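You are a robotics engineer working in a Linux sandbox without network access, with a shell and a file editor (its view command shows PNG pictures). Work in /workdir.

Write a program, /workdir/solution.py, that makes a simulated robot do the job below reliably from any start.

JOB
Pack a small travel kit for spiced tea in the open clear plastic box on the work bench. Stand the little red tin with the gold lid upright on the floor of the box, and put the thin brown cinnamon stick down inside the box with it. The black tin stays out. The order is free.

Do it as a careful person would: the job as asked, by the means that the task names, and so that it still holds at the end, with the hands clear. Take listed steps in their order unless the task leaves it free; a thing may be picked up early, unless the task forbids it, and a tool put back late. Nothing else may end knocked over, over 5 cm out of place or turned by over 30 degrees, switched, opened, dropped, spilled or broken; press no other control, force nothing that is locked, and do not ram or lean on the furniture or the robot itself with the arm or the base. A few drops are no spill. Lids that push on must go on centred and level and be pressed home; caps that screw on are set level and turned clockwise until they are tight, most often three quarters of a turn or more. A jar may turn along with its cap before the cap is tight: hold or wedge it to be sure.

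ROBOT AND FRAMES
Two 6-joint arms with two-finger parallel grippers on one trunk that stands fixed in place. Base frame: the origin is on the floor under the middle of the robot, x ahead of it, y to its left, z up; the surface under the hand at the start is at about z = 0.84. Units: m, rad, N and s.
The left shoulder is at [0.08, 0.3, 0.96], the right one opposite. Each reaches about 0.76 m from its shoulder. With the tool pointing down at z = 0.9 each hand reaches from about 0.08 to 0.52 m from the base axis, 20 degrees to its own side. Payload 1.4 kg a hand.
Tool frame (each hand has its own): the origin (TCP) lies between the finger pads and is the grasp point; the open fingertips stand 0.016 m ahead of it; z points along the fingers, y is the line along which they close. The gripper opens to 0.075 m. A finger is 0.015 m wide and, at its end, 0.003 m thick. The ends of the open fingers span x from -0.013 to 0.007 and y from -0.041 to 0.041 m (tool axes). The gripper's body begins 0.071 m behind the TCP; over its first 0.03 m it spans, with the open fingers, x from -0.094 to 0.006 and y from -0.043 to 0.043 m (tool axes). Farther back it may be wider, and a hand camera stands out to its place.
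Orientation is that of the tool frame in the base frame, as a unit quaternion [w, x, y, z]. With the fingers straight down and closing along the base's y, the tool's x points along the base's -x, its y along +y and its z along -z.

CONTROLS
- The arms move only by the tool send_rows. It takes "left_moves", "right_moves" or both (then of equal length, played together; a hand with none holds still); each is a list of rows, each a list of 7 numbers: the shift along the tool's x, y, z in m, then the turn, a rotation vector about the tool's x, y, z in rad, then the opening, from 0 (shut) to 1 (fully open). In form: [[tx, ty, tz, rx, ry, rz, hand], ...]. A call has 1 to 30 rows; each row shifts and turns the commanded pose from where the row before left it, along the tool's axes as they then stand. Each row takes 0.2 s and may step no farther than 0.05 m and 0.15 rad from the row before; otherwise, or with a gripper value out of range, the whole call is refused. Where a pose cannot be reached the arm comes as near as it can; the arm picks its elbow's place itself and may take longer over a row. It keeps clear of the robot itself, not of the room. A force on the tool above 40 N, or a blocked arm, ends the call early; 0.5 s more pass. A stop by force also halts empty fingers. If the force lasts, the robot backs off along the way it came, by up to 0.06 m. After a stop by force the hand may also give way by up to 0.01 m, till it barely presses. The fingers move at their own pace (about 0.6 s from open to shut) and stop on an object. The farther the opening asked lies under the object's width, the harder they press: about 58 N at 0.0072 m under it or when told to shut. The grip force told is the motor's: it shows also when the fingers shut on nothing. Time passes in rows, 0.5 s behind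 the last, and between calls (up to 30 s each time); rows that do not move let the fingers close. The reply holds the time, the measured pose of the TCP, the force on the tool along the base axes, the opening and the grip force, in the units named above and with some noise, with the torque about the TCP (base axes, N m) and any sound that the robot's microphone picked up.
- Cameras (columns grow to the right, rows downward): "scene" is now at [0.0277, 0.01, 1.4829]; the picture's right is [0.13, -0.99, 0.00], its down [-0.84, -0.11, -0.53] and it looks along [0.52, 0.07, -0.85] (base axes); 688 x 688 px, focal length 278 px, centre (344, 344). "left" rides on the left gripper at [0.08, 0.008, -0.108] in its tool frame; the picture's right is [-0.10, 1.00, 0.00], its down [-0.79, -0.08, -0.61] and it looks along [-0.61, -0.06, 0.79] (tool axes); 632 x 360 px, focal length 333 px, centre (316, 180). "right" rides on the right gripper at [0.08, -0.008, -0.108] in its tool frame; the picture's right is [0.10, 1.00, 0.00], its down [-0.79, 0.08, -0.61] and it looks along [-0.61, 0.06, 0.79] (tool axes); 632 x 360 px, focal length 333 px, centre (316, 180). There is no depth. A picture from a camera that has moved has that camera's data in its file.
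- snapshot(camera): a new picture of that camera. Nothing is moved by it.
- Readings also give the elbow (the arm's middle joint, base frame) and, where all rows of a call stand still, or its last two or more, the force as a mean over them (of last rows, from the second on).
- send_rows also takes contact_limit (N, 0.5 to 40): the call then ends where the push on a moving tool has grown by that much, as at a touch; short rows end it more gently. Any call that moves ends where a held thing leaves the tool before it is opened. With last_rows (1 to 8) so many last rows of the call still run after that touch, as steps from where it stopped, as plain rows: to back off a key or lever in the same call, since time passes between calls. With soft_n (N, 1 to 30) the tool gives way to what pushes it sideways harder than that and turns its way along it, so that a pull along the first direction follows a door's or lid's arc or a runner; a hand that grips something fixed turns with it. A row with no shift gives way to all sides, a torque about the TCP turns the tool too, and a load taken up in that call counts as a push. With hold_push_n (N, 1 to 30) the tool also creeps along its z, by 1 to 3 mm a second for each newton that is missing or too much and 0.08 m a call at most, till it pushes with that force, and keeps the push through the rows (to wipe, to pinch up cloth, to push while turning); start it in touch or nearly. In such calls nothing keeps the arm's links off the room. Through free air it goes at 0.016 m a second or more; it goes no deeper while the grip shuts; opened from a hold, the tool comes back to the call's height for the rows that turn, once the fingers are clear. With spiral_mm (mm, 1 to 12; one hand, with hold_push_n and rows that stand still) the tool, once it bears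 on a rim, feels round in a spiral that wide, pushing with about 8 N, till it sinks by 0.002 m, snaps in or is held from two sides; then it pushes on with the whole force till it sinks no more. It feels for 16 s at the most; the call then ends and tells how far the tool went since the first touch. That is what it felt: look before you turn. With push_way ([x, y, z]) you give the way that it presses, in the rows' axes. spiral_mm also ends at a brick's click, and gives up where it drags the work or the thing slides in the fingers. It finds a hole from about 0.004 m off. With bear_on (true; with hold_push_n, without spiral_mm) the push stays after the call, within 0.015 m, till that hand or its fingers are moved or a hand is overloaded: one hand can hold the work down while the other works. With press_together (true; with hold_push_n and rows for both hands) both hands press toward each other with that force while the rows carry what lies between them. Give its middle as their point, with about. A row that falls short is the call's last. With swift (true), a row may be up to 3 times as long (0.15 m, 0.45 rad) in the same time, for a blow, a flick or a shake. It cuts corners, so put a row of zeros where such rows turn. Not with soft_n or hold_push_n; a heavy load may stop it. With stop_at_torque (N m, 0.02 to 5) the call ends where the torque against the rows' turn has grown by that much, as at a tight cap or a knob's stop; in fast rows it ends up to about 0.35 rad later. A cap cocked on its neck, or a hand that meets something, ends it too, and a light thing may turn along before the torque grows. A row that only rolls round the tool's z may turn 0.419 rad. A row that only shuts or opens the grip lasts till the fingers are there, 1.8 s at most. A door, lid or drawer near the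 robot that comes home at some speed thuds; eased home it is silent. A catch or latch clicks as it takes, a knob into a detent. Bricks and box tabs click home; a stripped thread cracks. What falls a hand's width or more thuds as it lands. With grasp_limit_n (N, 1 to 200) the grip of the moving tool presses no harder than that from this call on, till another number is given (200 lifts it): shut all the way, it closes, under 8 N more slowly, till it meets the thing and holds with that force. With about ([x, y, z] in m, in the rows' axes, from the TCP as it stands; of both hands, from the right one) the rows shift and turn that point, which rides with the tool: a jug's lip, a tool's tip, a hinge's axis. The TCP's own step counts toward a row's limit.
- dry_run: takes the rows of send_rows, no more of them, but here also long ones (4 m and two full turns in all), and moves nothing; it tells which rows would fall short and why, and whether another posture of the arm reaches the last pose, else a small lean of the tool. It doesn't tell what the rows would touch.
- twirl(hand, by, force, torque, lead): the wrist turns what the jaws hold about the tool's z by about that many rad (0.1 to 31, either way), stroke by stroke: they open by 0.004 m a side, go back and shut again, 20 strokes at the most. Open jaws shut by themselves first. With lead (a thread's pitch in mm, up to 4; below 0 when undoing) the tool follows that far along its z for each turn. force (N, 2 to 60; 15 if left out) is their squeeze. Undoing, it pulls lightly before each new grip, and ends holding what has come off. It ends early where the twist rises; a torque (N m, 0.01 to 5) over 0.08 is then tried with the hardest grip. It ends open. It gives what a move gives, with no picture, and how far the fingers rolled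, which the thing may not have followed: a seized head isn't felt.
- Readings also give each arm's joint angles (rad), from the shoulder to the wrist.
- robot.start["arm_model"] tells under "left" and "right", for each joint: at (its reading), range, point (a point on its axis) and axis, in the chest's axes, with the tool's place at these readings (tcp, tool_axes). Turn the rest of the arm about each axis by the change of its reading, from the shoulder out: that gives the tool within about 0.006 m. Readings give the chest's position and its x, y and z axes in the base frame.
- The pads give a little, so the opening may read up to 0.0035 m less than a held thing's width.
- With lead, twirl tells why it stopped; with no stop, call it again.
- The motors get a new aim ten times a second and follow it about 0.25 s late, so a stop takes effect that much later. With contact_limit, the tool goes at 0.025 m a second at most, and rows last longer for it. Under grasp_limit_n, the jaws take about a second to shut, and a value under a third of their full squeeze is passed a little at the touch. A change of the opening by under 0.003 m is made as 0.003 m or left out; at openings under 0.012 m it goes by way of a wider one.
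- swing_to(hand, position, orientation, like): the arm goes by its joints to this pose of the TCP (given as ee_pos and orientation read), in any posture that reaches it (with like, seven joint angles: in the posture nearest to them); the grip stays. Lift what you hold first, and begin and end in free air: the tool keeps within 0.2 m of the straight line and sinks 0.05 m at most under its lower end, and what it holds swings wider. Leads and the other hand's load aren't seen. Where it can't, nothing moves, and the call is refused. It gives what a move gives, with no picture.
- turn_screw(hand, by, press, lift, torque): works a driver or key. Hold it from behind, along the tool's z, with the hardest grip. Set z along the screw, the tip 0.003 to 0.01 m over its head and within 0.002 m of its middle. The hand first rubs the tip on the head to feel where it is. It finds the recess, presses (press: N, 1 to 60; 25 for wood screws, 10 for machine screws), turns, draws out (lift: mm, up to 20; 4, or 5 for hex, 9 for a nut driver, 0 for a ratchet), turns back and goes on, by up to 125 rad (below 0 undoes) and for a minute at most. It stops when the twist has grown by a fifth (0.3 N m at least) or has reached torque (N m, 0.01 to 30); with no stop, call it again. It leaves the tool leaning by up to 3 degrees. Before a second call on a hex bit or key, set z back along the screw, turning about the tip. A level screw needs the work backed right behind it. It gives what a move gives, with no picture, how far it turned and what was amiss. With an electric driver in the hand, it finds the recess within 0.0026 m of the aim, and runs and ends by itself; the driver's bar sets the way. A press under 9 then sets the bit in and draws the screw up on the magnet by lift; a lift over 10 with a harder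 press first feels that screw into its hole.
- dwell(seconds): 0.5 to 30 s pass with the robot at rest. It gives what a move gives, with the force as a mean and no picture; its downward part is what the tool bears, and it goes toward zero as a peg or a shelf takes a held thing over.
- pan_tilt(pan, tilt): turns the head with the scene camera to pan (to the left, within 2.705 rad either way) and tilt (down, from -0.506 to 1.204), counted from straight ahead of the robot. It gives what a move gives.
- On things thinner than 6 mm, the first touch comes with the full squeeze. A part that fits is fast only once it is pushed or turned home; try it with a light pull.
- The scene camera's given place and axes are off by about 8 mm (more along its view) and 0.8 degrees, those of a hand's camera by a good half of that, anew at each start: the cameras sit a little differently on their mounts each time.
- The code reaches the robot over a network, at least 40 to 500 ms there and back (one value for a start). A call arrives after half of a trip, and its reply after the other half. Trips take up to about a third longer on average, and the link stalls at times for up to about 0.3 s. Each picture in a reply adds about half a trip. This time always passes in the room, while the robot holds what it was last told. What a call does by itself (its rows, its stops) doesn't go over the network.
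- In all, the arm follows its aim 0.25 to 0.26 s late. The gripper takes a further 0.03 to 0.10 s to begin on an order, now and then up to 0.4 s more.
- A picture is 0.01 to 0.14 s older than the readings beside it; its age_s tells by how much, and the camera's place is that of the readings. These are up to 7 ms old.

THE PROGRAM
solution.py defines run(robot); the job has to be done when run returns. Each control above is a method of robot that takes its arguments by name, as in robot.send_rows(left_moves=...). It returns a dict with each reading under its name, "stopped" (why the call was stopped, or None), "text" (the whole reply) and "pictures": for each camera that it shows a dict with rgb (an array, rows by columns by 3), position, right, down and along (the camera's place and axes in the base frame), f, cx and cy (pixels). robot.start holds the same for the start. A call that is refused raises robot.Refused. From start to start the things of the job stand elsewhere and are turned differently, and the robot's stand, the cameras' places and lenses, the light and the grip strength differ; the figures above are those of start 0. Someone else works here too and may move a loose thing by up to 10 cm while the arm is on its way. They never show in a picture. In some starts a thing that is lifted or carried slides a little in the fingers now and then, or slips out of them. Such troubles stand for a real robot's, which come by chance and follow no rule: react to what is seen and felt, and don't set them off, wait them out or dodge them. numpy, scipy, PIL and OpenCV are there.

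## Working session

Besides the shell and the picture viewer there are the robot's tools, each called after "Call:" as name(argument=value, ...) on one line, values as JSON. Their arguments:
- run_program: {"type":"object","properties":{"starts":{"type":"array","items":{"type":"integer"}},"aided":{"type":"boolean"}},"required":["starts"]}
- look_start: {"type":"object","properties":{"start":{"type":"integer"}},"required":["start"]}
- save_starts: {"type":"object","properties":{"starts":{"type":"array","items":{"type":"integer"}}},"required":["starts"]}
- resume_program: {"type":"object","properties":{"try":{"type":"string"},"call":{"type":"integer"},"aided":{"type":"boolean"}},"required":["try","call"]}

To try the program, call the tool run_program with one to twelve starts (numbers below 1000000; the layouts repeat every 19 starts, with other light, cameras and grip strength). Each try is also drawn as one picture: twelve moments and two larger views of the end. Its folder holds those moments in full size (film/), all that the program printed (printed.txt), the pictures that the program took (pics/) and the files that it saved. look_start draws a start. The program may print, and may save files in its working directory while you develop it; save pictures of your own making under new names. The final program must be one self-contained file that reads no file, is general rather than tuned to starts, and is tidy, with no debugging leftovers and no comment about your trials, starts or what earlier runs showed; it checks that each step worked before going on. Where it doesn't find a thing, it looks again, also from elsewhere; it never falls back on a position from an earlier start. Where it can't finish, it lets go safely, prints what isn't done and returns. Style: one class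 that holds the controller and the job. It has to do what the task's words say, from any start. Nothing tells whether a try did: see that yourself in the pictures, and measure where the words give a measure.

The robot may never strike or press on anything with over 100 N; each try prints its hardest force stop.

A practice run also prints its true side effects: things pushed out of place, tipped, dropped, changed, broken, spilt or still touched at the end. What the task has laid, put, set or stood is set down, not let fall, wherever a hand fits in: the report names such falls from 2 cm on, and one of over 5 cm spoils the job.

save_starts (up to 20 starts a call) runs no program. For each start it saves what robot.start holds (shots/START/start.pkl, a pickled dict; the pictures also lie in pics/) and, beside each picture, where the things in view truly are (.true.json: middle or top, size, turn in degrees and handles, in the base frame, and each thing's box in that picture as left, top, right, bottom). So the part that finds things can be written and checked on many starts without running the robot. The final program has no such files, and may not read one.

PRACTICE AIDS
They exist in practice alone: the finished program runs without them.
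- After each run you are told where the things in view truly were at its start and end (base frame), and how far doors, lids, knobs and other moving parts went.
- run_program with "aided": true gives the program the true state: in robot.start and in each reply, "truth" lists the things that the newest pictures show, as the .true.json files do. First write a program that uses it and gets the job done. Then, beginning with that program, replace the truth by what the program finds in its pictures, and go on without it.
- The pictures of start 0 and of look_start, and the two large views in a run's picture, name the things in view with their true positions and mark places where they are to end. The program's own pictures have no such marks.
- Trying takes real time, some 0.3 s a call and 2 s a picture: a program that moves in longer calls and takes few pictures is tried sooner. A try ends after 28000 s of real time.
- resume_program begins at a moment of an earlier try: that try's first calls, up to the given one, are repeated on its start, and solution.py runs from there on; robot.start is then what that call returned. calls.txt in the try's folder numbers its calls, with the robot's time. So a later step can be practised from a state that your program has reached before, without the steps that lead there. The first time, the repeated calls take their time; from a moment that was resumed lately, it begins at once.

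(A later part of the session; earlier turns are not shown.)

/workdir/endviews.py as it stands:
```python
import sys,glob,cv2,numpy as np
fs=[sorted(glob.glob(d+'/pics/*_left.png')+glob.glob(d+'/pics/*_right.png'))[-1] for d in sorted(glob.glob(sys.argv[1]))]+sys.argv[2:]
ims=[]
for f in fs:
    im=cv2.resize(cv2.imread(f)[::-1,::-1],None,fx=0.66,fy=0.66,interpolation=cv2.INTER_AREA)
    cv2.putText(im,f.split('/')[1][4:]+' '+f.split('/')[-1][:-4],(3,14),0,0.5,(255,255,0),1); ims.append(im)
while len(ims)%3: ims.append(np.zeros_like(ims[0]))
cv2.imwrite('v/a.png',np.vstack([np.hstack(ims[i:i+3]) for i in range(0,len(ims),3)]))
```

View /workdir/v/a.png

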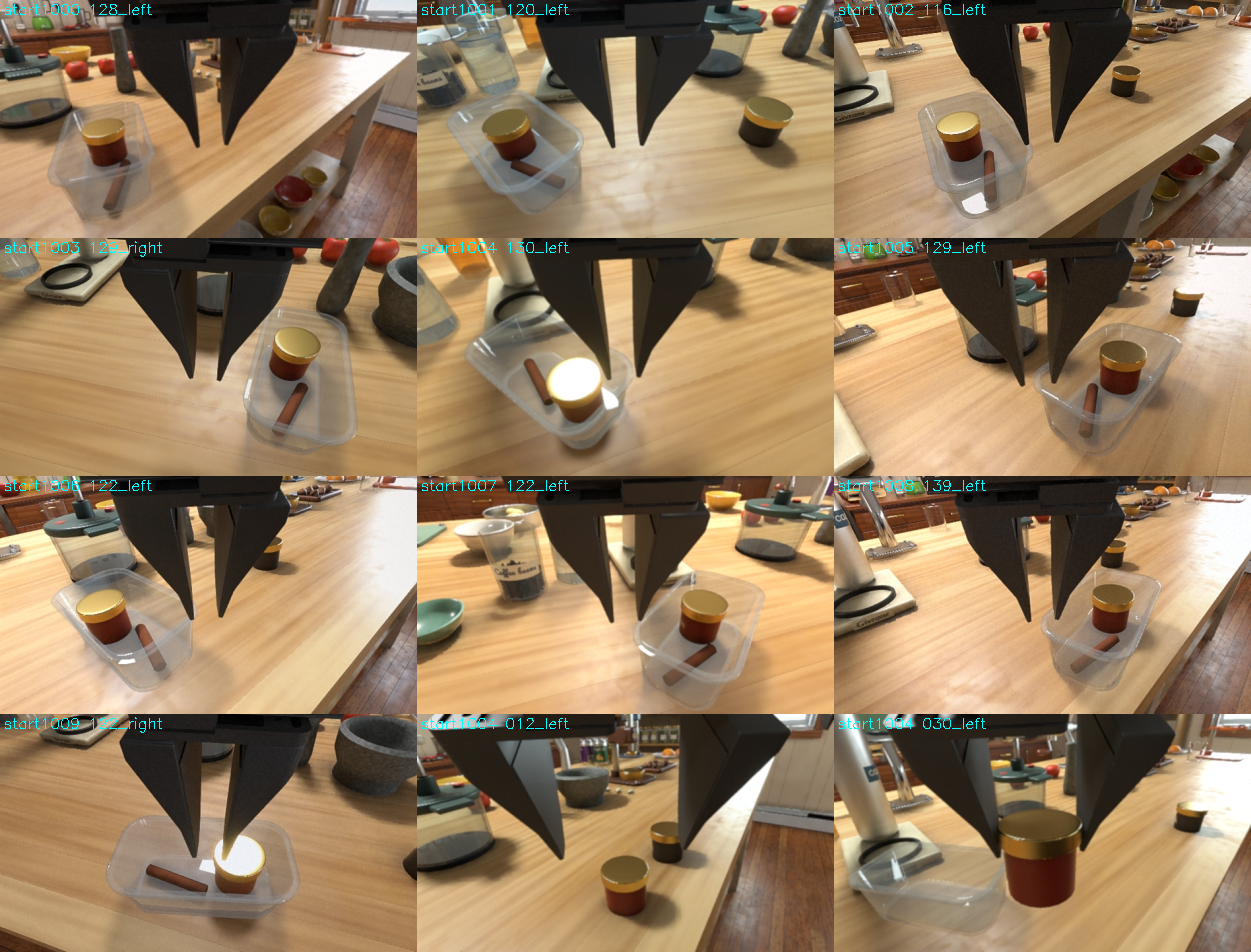

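Call:
run_program(starts=[1010,1011,1012,1013,1014,1015,1016,1017,1018])

```text
start 1010: the program ran to its end; ended at 166 s after 109 calls; force stops 0; side effects: none; picture: runs/019_start1010/film.png
truly, at the start (base frame, m): rooibos tea caddy middle [0.445, -0.15, 0.861], turned 90.0 degrees; food box top [0.508, 0.001, 0.844], turned 84.0 degrees; cinnamon stick middle [0.494, 0.149, 0.846], turned -54.0 degrees; food box middle [0.508, 0.001, 0.87], turned 84.0 degrees; lid middle [0.445, -0.26, 0.88], turned 90.0 degrees; black tea caddy middle [0.445, -0.26, 0.861], turned 90.0 degrees; lid middle [0.445, -0.15, 0.88], turned 90.0 degrees; coffee bean jar middle [0.73, 0.4, 0.89], turned -90.0 degrees; soda flask middle [0.75, 0.315, 0.93], turned -90.0 degrees; coffee mill crank middle [0.58, 0.598, 0.996], turned to -0.0 degrees (shut 0.0, open 360.0); soda siphon stand middle [0.768, 0.18, 0.995], turned -90.0 degrees; granite mortar middle [0.73, -0.4, 0.878], turned -90.0 degrees; pestle middle [0.75, -0.285, 0.912], turned 90.0 degrees
truly, at the end (base frame, m): rooibos tea caddy middle [0.506, -0.032, 0.865], turned 65.0 degrees; food box top [0.508, 0.001, 0.844], turned 84.0 degrees; cinnamon stick middle [0.515, 0.027, 0.85], turned -160.0 degrees; food box middle [0.508, 0.001, 0.87], turned 84.0 degrees; lid middle [0.445, -0.26, 0.88], turned 90.0 degrees; black tea caddy middle [0.445, -0.26, 0.861], turned 90.0 degrees; coffee mill crank middle [0.58, 0.598, 0.996], turned to -0.0 degrees (shut 0.0, open 360.0)
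truly, parts that move: coffee mill crank turns from 0 (shut) to 360 (open) degrees: -0 at the start, -0 to -0 on the way, -0 at the end; soda sealing head turns from 0 (shut) to 80 (open) degrees: 0.2 at the start, 0.2 to 0.2 on the way, 0.2 at the end; vacuum canister lid turns from 0 (shut) to 100 (open) degrees: -0 at the start, -0 to -0 on the way, -0 at the end; vacuum canister pump slides from 0 (shut) to 40 (open) mm: -0 at the start, -0 to -0 on the way, -0 at the end; air release button slides from 0 (shut) to 3 (open) mm: -0 at the start, -0 to -0 on the way, -0 at the end
Done: the red tin and the cinnamon stick are in the box.

start 1011: the program ran to its end; ended at 163 s after 111 calls; force stops 0; side effects: none; picture: runs/019_start1011/film.png
truly, at the start (base frame, m): rooibos tea caddy middle [0.49, -0.281, 0.861], turned 90.0 degrees; food box top [0.403, -0.091, 0.844], turned 102.0 degrees; cinnamon stick middle [0.376, 0.096, 0.846], turned 151.0 degrees; food box middle [0.403, -0.091, 0.87], turned 102.0 degrees; lid middle [0.49, -0.391, 0.88], turned 90.0 degrees; black tea caddy middle [0.49, -0.391, 0.861], turned 90.0 degrees; sauce dish middle [0.61, 0.5, 0.854], turned 90.0 degrees; coffee bean jar middle [0.68, 0.4, 0.89], turned -90.0 degrees; soda flask middle [0.7, 0.315, 0.93], turned -90.0 degrees; coffee mill crank middle [0.53, 0.598, 0.996], turned to -0.0 degrees (shut 0.0, open 360.0); garlic clove middle [0.61, -0.515, 0.847], turned 90.0 degrees; lid middle [0.49, -0.281, 0.88], turned 90.0 degrees; garlic clove middle [0.65, -0.511, 0.847], turned 120.0 degrees; soda siphon stand middle [0.718, 0.18, 0.995], turned -90.0 degrees; garlic clove middle [0.69, -0.507, 0.847], turned 150.0 degrees;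 nutcracker ram middle [0.69, -0.65, 0.973], slid to 0.0 (shut -0.002, open 0.038)
truly, at the end (base frame, m): rooibos tea caddy middle [0.398, -0.058, 0.865], turned 98.0 degrees; food box top [0.403, -0.091, 0.844], turned 102.0 degrees; cinnamon stick middle [0.406, -0.12, 0.85], turned -150.0 degrees; food box middle [0.403, -0.091, 0.87], turned 102.0 degrees; lid middle [0.49, -0.391, 0.88], turned 90.0 degrees; coffee mill crank middle [0.53, 0.598, 0.996], turned to -0.0 degrees (shut 0.0, open 360.0); black tea caddy middle [0.49, -0.391, 0.861], turned 90.0 degrees; sauce dish middle [0.61, 0.5, 0.854], turned 90.0 degrees; garlic clove middle [0.61, -0.515, 0.847], turned 90.0 degrees
truly, parts that move: coffee mill crank turns from 0 (shut) to 360 (open) degrees: -0 at the start, -0 to -0 on the way, -0 at the end; nutcracker ram slides from -2 (shut) to 38 (open) mm: 0 at the start, 0 to 0 on the way, 0 at the end; soda sealing head turns from 0 (shut) to 80 (open) degrees: 0.2 at the start, 0.2 to 0.2 on the way, 0.2 at the end; vacuum canister lid turns from 0 (shut) to 100 (open) degrees: -0 at the start, -0 to -0 on the way, -0 at the end; vacuum canister pump slides from 0 (shut) to 40 (open) mm: -0 at the start, -0 to -0 on the way, -0 at the end; air release button slides from 0 (shut) to 3 (open) mm: -0 at the start, -0 to -0 on the way, -0 at the end
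Done: the red tin and the cinnamon stick are in the box.

start 1012: the program ran to its end; ended at 147 s after 104 calls; force stops 0; side effects: none; picture: runs/019_start1012/film.png
truly, at the start (base frame, m): rooibos tea caddy middle [0.481, -0.15, 0.861], turned 90.0 degrees; food box top [0.5, 0.014, 0.844], turned -168.0 degrees; cinnamon stick middle [0.385, 0.123, 0.846], turned -157.0 degrees; food box middle [0.5, 0.014, 0.87], turned -168.0 degrees; lid middle [0.481, -0.26, 0.88], turned 90.0 degrees; black tea caddy middle [0.481, -0.26, 0.861], turned 90.0 degrees; lid middle [0.481, -0.15, 0.88], turned 90.0 degrees; sauce dish middle [0.66, 0.5, 0.854], turned 90.0 degrees; garlic clove middle [0.66, -0.515, 0.847], turned 90.0 degrees; granite mortar middle [0.73, -0.4, 0.878], turned -90.0 degrees; coffee bean jar middle [0.73, 0.4, 0.89], turned -90.0 degrees; pestle middle [0.75, -0.285, 0.912], turned 90.0 degrees; soda flask middle [0.75, 0.315, 0.93], turned -90.0 degrees; coffee mill crank middle [0.58, 0.598, 0.996], turned to -0.0 degrees (shut 0.0, open 360.0); garlic clove middle [0.7, -0.511, 0.847], turned 120.0 degrees; vacuum canister lid middle [0.746, -0.1, 0.934], turned to -0.0 degrees (shut 0.0, open 100.0)
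truly, at the end (base frame, m): rooibos tea caddy middle [0.462, 0.008, 0.865], turned 174.0 degrees; cinnamon stick middle [0.527, 0.014, 0.85], turned -88.0 degrees; food box middle [0.498, 0.012, 0.87], turned -169.0 degrees; lid middle [0.481, -0.26, 0.88], turned 90.0 degrees; coffee mill crank middle [0.58, 0.598, 0.996], turned to -0.0 degrees (shut 0.0, open 360.0); black tea caddy middle [0.481, -0.26, 0.861], turned 90.0 degrees
truly, parts that move: coffee mill crank turns from 0 (shut) to 360 (open) degrees: -0 at the start, -0 to -0 on the way, -0 at the end; vacuum canister lid turns from 0 (shut) to 100 (open) degrees: -0 at the start, -0 to -0 on the way, -0 at the end; vacuum canister pump slides from 0 (shut) to 40 (open) mm: -0 at the start, -0 to -0 on the way, -0 at the end; air release button slides from 0 (shut) to 3 (open) mm: -0 at the start, -0 to -0 on the way, -0 at the end; soda sealing head turns from 0 (shut) to 80 (open) degrees: 0.2 at the start, 0.2 to 0.2 on the way, 0.2 at the end
Done: the red tin and the cinnamon stick are in the box.

start 1013: the program ran to its end; ended at 150 s after 105 calls; force stops 0; side effects: none; picture: runs/019_start1013/film.png
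truly, at the start (base frame, m): rooibos tea caddy middle [0.54, 0.036, 0.861], turned 90.0 degrees; food box top [0.423, 0.142, 0.844], turned 69.0 degrees; cinnamon stick middle [0.405, 0.324, 0.846], turned 174.0 degrees; food box middle [0.423, 0.142, 0.87], turned 69.0 degrees; lid middle [0.54, -0.074, 0.88], turned 90.0 degrees; black tea caddy middle [0.54, -0.074, 0.861], turned 90.0 degrees; lid middle [0.54, 0.036, 0.88], turned 90.0 degrees; sauce dish middle [0.66, 0.5, 0.854], turned 90.0 degrees; garlic clove middle [0.66, -0.515, 0.847], turned 90.0 degrees; granite mortar middle [0.73, -0.4, 0.878], turned -90.0 degrees; coffee bean jar middle [0.73, 0.4, 0.89], turned -90.0 degrees; pestle middle [0.75, -0.285, 0.912], turned 90.0 degrees; soda flask middle [0.75, 0.315, 0.93], turned -90.0 degrees; coffee mill crank middle [0.58, 0.598, 0.996], turned to -0.0 degrees (shut 0.0, open 360.0); air release button middle [0.75, -0.14, 0.944], slid to -0.0 (shut 0.0, open 0.003); vacuum canister lid middle [0.746, -0.1, 0.934], turned to -0.0 degrees (shut 0.0, open 100.0)
truly, at the end (base frame, m): rooibos tea caddy middle [0.439, 0.169, 0.865], turned 113.0 degrees; food box top [0.423, 0.143, 0.844], turned 70.0 degrees; cinnamon stick middle [0.406, 0.117, 0.85], turned -3.0 degrees; food box middle [0.423, 0.143, 0.87], turned 70.0 degrees; coffee mill crank middle [0.58, 0.598, 0.996], turned to -0.0 degrees (shut 0.0, open 360.0); lid middle [0.439, 0.169, 0.884], turned 113.0 degrees
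truly, parts that move: coffee mill crank turns from 0 (shut) to 360 (open) degrees: -0 at the start, -0 to -0 on the way, -0 at the end; air release button slides from 0 (shut) to 3 (open) mm: -0 at the start, -0 to -0 on the way, -0 at the end; vacuum canister lid turns from 0 (shut) to 100 (open) degrees: -0 at the start, -0 to -0 on the way, -0 at the end; vacuum canister pump slides from 0 (shut) to 40 (open) mm: -0 at the start, -0 to -0 on the way, -0 at the end; soda sealing head turns from 0 (shut) to 80 (open) degrees: 0.2 at the start, 0.2 to 0.2 on the way, 0.2 at the end
Done: the red tin and the cinnamon stick are in the box.

start 1014: the program ran to its end; ended at 183 s after 105 calls; force stops 0; side effects: none; picture: runs/019_start1014/film.png
truly, at the start (base frame, m): rooibos tea caddy middle [0.54, -0.111, 0.861], turned 90.0 degrees; food box top [0.437, 0.028, 0.844], turned 22.0 degrees; cinnamon stick middle [0.6, 0.159, 0.846], turned -147.0 degrees; food box middle [0.437, 0.028, 0.87], turned 22.0 degrees; lid middle [0.54, -0.221, 0.88], turned 90.0 degrees; black tea caddy middle [0.54, -0.221, 0.861], turned 90.0 degrees; lid middle [0.54, -0.111, 0.88], turned 90.0 degrees; coffee mill crank middle [0.58, 0.548, 0.996], turned to -0.0 degrees (shut 0.0, open 360.0); coffee bean jar middle [0.73, 0.35, 0.89], turned -90.0 degrees; soda flask middle [0.75, 0.265, 0.93], turned -90.0 degrees; pestle middle [0.75, -0.335, 0.912], turned 90.0 degrees; granite mortar middle [0.73, -0.45, 0.878], turned -90.0 degrees; garlic clove middle [0.66, -0.565, 0.847], turned 90.0 degrees; vacuum canister lid middle [0.746, -0.15, 0.934], turned to -0.0 degrees (shut 0.0, open 100.0); vacuum canister middle [0.75, -0.15, 0.883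], turned -90.0 degrees; garlic clove middle [0.7, -0.561, 0.847], turned 120.0 degrees
truly, at the end (base frame, m): rooibos tea caddy middle [0.408, 0.017, 0.865], turned -168.0 degrees; food box top [0.437, 0.03, 0.844], turned 22.0 degrees; cinnamon stick middle [0.468, 0.038, 0.85], turned -96.0 degrees; food box middle [0.437, 0.03, 0.87], turned 22.0 degrees; coffee mill crank middle [0.58, 0.548, 0.996], turned to -0.0 degrees (shut 0.0, open 360.0)
truly, parts that move: coffee mill crank turns from 0 (shut) to 360 (open) degrees: -0 at the start, -0 to -0 on the way, -0 at the end; vacuum canister lid turns from 0 (shut) to 100 (open) degrees: -0 at the start, -0 to -0 on the way, -0 at the end; vacuum canister pump slides from 0 (shut) to 40 (open) mm: -0 at the start, -0 to -0 on the way, -0 at the end; soda sealing head turns from 0 (shut) to 80 (open) degrees: 0.2 at the start, 0.2 to 0.2 on the way, 0.2 at the end; air release button slides from 0 (shut) to 3 (open) mm: -0 at the start, -0 to -0 on the way, -0 at the end
Done: the red tin and the cinnamon stick are in the box.

start 1015: the program ran to its end; ended at 194 s after 107 calls; force stops 0; side effects: none; picture: runs/019_start1015/film.png
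truly, at the start (base frame, m): rooibos tea caddy middle [0.54, -0.22, 0.861], turned 90.0 degrees; food box top [0.514, -0.023, 0.844], turned 145.0 degrees; cinnamon stick middle [0.432, 0.168, 0.846], turned 90.0 degrees; food box middle [0.514, -0.023, 0.87], turned 145.0 degrees; lid middle [0.54, -0.33, 0.88], turned 90.0 degrees; black tea caddy middle [0.54, -0.33, 0.861], turned 90.0 degrees; lid middle [0.54, -0.22, 0.88], turned 90.0 degrees; sauce dish middle [0.66, 0.5, 0.854], turned 90.0 degrees; coffee bean jar middle [0.73, 0.4, 0.89], turned -90.0 degrees; granite mortar middle [0.73, -0.4, 0.878], turned -90.0 degrees; soda flask middle [0.75, 0.315, 0.93], turned -90.0 degrees; pestle middle [0.75, -0.285, 0.912], turned 90.0 degrees; coffee mill crank middle [0.58, 0.598, 0.996], turned to -0.0 degrees (shut 0.0, open 360.0); vacuum canister lid middle [0.746, -0.1, 0.934], turned to -0.0 degrees (shut 0.0, open 100.0); vacuum canister middle [0.75, -0.1, 0.883], turned -90.0 degrees; vacuum canister pump middle [0.75, -0.1, 1.008], slid to -0.0 (shut 0.0, open 0.04)
truly, at the end (base frame, m): rooibos tea caddy middle [0.543, -0.041, 0.865], turned 122.0 degrees; food box top [0.515, -0.025, 0.844], turned 144.0 degrees; cinnamon stick middle [0.489, -0.01, 0.85], turned 36.0 degrees; food box middle [0.515, -0.025, 0.87], turned 144.0 degrees; coffee mill crank middle [0.58, 0.598, 0.996], turned to -0.0 degrees (shut 0.0, open 360.0); lid middle [0.54, -0.33, 0.88], turned 90.0 degrees; black tea caddy middle [0.54, -0.33, 0.861], turned 90.0 degrees
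truly, parts that move: coffee mill crank turns from 0 (shut) to 360 (open) degrees: -0 at the start, -0 to -0 on the way, -0 at the end; vacuum canister lid turns from 0 (shut) to 100 (open) degrees: -0 at the start, -0 to -0 on the way, -0 at the end; vacuum canister pump slides from 0 (shut) to 40 (open) mm: -0 at the start, -0 to -0 on the way, -0 at the end; air release button slides from 0 (shut) to 3 (open) mm: -0 at the start, -0 to -0 on the way, -0 at the end; soda sealing head turns from 0 (shut) to 80 (open) degrees: 0.2 at the start, 0.2 to 0.2 on the way, 0.2 at the end
Done: the red tin and the cinnamon stick are in the box.

start 1016: the program ran to its end; ended at 148 s after 107 calls; force stops 0; side effects: none; picture: runs/019_start1016/film.png
truly, at the start (base frame, m): rooibos tea caddy middle [0.54, -0.008, 0.861], turned 90.0 degrees; food box top [0.495, 0.159, 0.844], turned -63.0 degrees; cinnamon stick middle [0.454, 0.372, 0.846], turned -110.0 degrees; food box middle [0.495, 0.159, 0.87], turned -63.0 degrees; lid middle [0.54, -0.118, 0.88], turned 90.0 degrees; black tea caddy middle [0.54, -0.118, 0.861], turned 90.0 degrees; lid middle [0.54, -0.008, 0.88], turned 90.0 degrees; sauce dish middle [0.66, 0.5, 0.854], turned 90.0 degrees; garlic clove middle [0.66, -0.515, 0.847], turned 90.0 degrees; granite mortar middle [0.73, -0.4, 0.878], turned -90.0 degrees; coffee bean jar middle [0.73, 0.4, 0.89], turned -90.0 degrees; pestle middle [0.75, -0.285, 0.912], turned 90.0 degrees; soda flask middle [0.75, 0.315, 0.93], turned -90.0 degrees; coffee mill crank middle [0.58, 0.598, 0.996], turned to -0.0 degrees (shut 0.0, open 360.0); air release button middle [0.75, -0.14, 0.944], slid to -0.0 (shut 0.0, open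 0.003); vacuum canister lid middle [0.746, -0.1, 0.934], turned to -0.0 degrees (shut 0.0, open 100.0)
truly, at the end (base frame, m): rooibos tea caddy middle [0.514, 0.132, 0.865], turned 135.0 degrees; food box top [0.495, 0.159, 0.844], turned -63.0 degrees; cinnamon stick middle [0.479, 0.185, 0.85], turned -172.0 degrees; food box middle [0.495, 0.159, 0.87], turned -63.0 degrees; coffee mill crank middle [0.58, 0.598, 0.996], turned to -0.0 degrees (shut 0.0, open 360.0)
truly, parts that move: coffee mill crank turns from 0 (shut) to 360 (open) degrees: -0 at the start, -0 to -0 on the way, -0 at the end; air release button slides from 0 (shut) to 3 (open) mm: -0 at the start, -0 to -0 on the way, -0 at the end; vacuum canister lid turns from 0 (shut) to 100 (open) degrees: -0 at the start, -0 to -0 on the way, -0 at the end; vacuum canister pump slides from 0 (shut) to 40 (open) mm: -0 at the start, -0 to -0 on the way, -0 at the end; soda sealing head turns from 0 (shut) to 80 (open) degrees: 0.2 at the start, 0.2 to 0.2 on the way, 0.2 at the end
Done: the red tin and the cinnamon stick are in the box.

start 1017: the program ran to its end; ended at 147 s after 98 calls; force stops 0; side effects: none; picture: runs/019_start1017/film.png
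truly, at the start (base frame, m): rooibos tea caddy middle [0.54, 0.087, 0.861], turned 90.0 degrees; food box middle [0.479, 0.281, 0.87], turned -55.0 degrees; lid middle [0.54, -0.023, 0.88], turned 90.0 degrees; black tea caddy middle [0.54, -0.023, 0.861], turned 90.0 degrees; lid middle [0.54, 0.087, 0.88], turned 90.0 degrees; granite mortar middle [0.73, -0.35, 0.878], turned -90.0 degrees; pestle middle [0.75, -0.235, 0.912], turned 90.0 degrees; vacuum canister lid middle [0.746, -0.05, 0.934], turned to -0.0 degrees (shut 0.0, open 100.0); vacuum canister middle [0.75, -0.05, 0.883], turned -90.0 degrees; sauce dish middle [0.66, 0.55, 0.854], turned 90.0 degrees; vacuum canister pump middle [0.75, -0.05, 1.008], slid to -0.0 (shut 0.0, open 0.04); soda flask middle [0.75, 0.365, 0.93], turned -90.0 degrees; coffee bean jar middle [0.73, 0.45, 0.89], turned -90.0 degrees
truly, at the end (base frame, m): rooibos tea caddy middle [0.499, 0.258, 0.865], turned 135.0 degrees; food box top [0.479, 0.281, 0.844], turned -55.0 degrees; cinnamon stick middle [0.452, 0.302, 0.85], turned -161.0 degrees; food box middle [0.479, 0.281, 0.87], turned -55.0 degrees; coffee mill crank middle [0.58, 0.648, 0.996], turned to -0.0 degrees (shut 0.0, open 360.0); lid middle [0.499, 0.258, 0.884], turned 135.0 degrees
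truly, parts that move: vacuum canister lid turns from 0 (shut) to 100 (open) degrees: -0 at the start, -0 to -0 on the way, -0 at the end; vacuum canister pump slides from 0 (shut) to 40 (open) mm: -0 at the start, -0 to -0 on the way, -0 at the end; coffee mill crank turns from 0 (shut) to 360 (open) degrees: -0 at the start, -0 to -0 on the way, -0 at the end; soda sealing head turns from 0 (shut) to 80 (open) degrees: 0.2 at the start, 0.2 to 0.2 on the way, 0.2 at the end; air release button slides from 0 (shut) to 3 (open) mm: -0 at the start, -0 to -0 on the way, -0 at the end; gas button slides from 0 (shut) to 3 (open) mm: -0 at the start, -0 to -0 on the way, -0 at the end
Done: the red tin and the cinnamon stick are in the box.

start 1018: the program ran to its end; ended at 156 s after 108 calls; force stops 0; side effects: none; picture: runs/019_start1018/film.png
truly, at the start (base frame, m): rooibos tea caddy middle [0.49, -0.192, 0.861], turned 90.0 degrees; food box top [0.448, 0.025, 0.844], turned -4.0 degrees; cinnamon stick middle [0.394, 0.143, 0.846], turned -142.0 degrees; food box middle [0.448, 0.025, 0.87], turned -4.0 degrees; lid middle [0.49, -0.302, 0.88], turned 90.0 degrees; black tea caddy middle [0.49, -0.302, 0.861], turned 90.0 degrees; lid middle [0.49, -0.192, 0.88], turned 90.0 degrees; sauce dish middle [0.61, 0.5, 0.854], turned 90.0 degrees; coffee bean jar middle [0.68, 0.4, 0.89], turned -90.0 degrees; granite mortar middle [0.68, -0.4, 0.878], turned -90.0 degrees; garlic clove middle [0.61, -0.515, 0.847], turned 90.0 degrees; pestle middle [0.7, -0.285, 0.912], turned 90.0 degrees; soda flask middle [0.7, 0.315, 0.93], turned -90.0 degrees; garlic clove middle [0.65, -0.511, 0.847], turned 120.0 degrees; coffee mill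 crank middle [0.53, 0.598, 0.996], turned to -0.0 degrees (shut 0.0, open 360.0); air release button middle [0.7, -0.14, 0.944], slid to -0.0 (shut 0.0, open 0.003)
truly, at the end (base frame, m): rooibos tea caddy middle [0.417, 0.027, 0.865], turned 163.0 degrees; cinnamon stick middle [0.48, 0.028, 0.85], turned -66.0 degrees; food box middle [0.449, 0.026, 0.87], turned -3.0 degrees; coffee mill crank middle [0.53, 0.598, 0.996], turned to -0.0 degrees (shut 0.0, open 360.0); lid middle [0.49, -0.302, 0.88], turned 90.0 degrees; black tea caddy middle [0.49, -0.302, 0.861], turned 90.0 degrees; sauce dish middle [0.61, 0.5, 0.854], turned 90.0 degrees
truly, parts that move: coffee mill crank turns from 0 (shut) to 360 (open) degrees: -0 at the start, -0 to -0 on the way, -0 at the end; air release button slides from 0 (shut) to 3 (open) mm: -0 at the start, -0 to -0 on the way, -0 at the end; vacuum canister lid turns from 0 (shut) to 100 (open) degrees: -0 at the start, -0 to -0 on the way, -0 at the end; vacuum canister pump slides from 0 (shut) to 40 (open) mm: -0 at the start, -0 to -0 on the way, -0 at the end; soda sealing head turns from 0 (shut) to 80 (open) degrees: 0.2 at the start, 0.2 to 0.2 on the way, 0.2 at the end; nutcracker ram slides from -2 (shut) to 38 (open) mm: 0 at the start, 0 to 0 on the way, 0 at the end
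Done: the red tin and the cinnamon stick are in the box.
```

```bash
cd /workdir && python endviews.py 'runs/019*' && cmp solution.py runs/019_start1018/solution.py && cmp solution.py runs/018_start1000/solution.py && echo "solution.py is the tested file"; grep -n "#" solution.py | grep -v -- "-----" | cut -c1-130
```

```text
solution.py is the tested file
19:CARRY = BENCH + 0.135                                   # tool height at which a load clears the box
20:GRIP = dict(tin=(0.04, 0.055), stick=(0.006, 0.015))    # openings that mean the thing is held
21:APPROACH = dict(tin=0.07, stick=0.04)                   # openings with which a thing is approached
22:RELEASE = dict(tin=0.056, stick=0.016)                  # openings with which it is let go
23:POOR = -8                                               # a plan that scores less would collide or not reach
28:# Colour contrasts, as weights on log R, G and B.
145:# A thing's state is 7 numbers: its place, its yaw, and the turn by which the camera's pose is off,
146:# taken about the view's pivot.
213:        # Clear plastic leaves the bench behind it about as bright as it is.
392:        self.things = {}     # states of "tin", "black", "stick" and "box" in the base frame
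393:        self.packed = {}     # states of the box and of what was put into it
394:        self.done = set()    # what the last look into the box showed in place
395:        self.rejected = []   # kinds and states that a hand camera did not bear out
396:        self.load = None     # what a hand holds, and how
671:            # A load is kept over the bench, which reaches at least as near as anything that stood on it.
704:        # Less is asked where a fresh look has shown the thing in the same place again.
777:            # The fingers have to open along the box's length: across it they would wedge between the walls.
```

View /workdir/v/a.png

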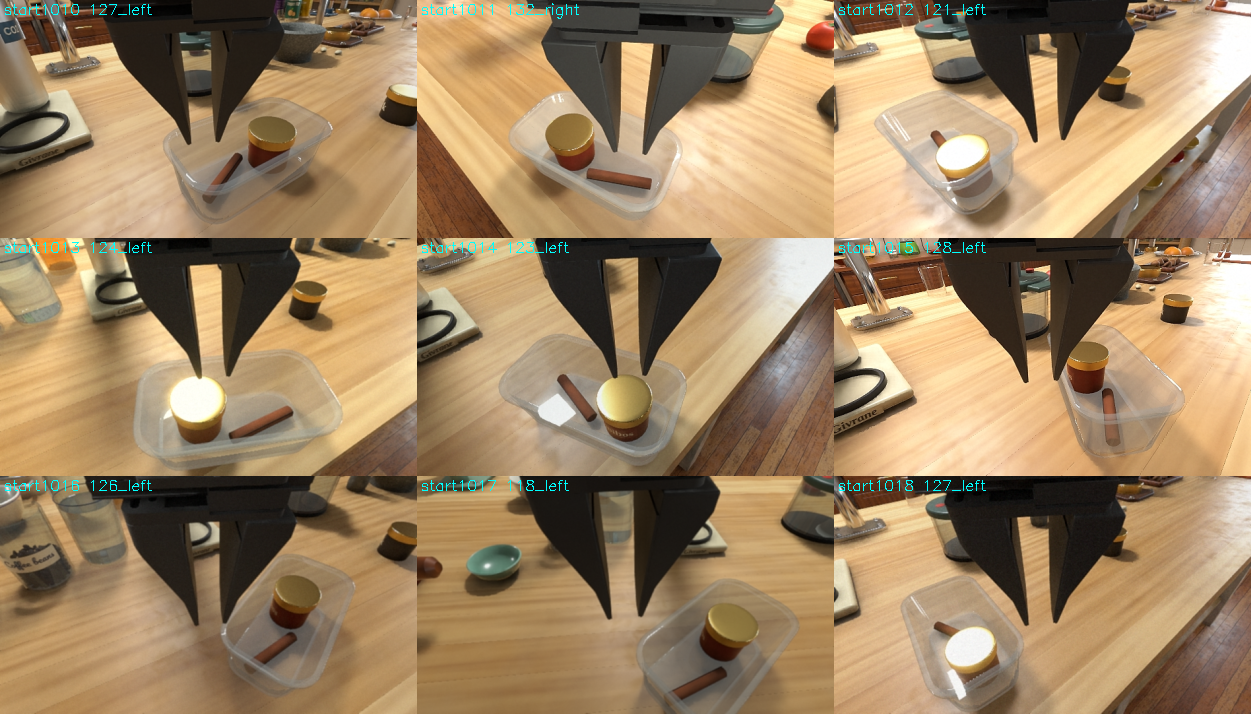

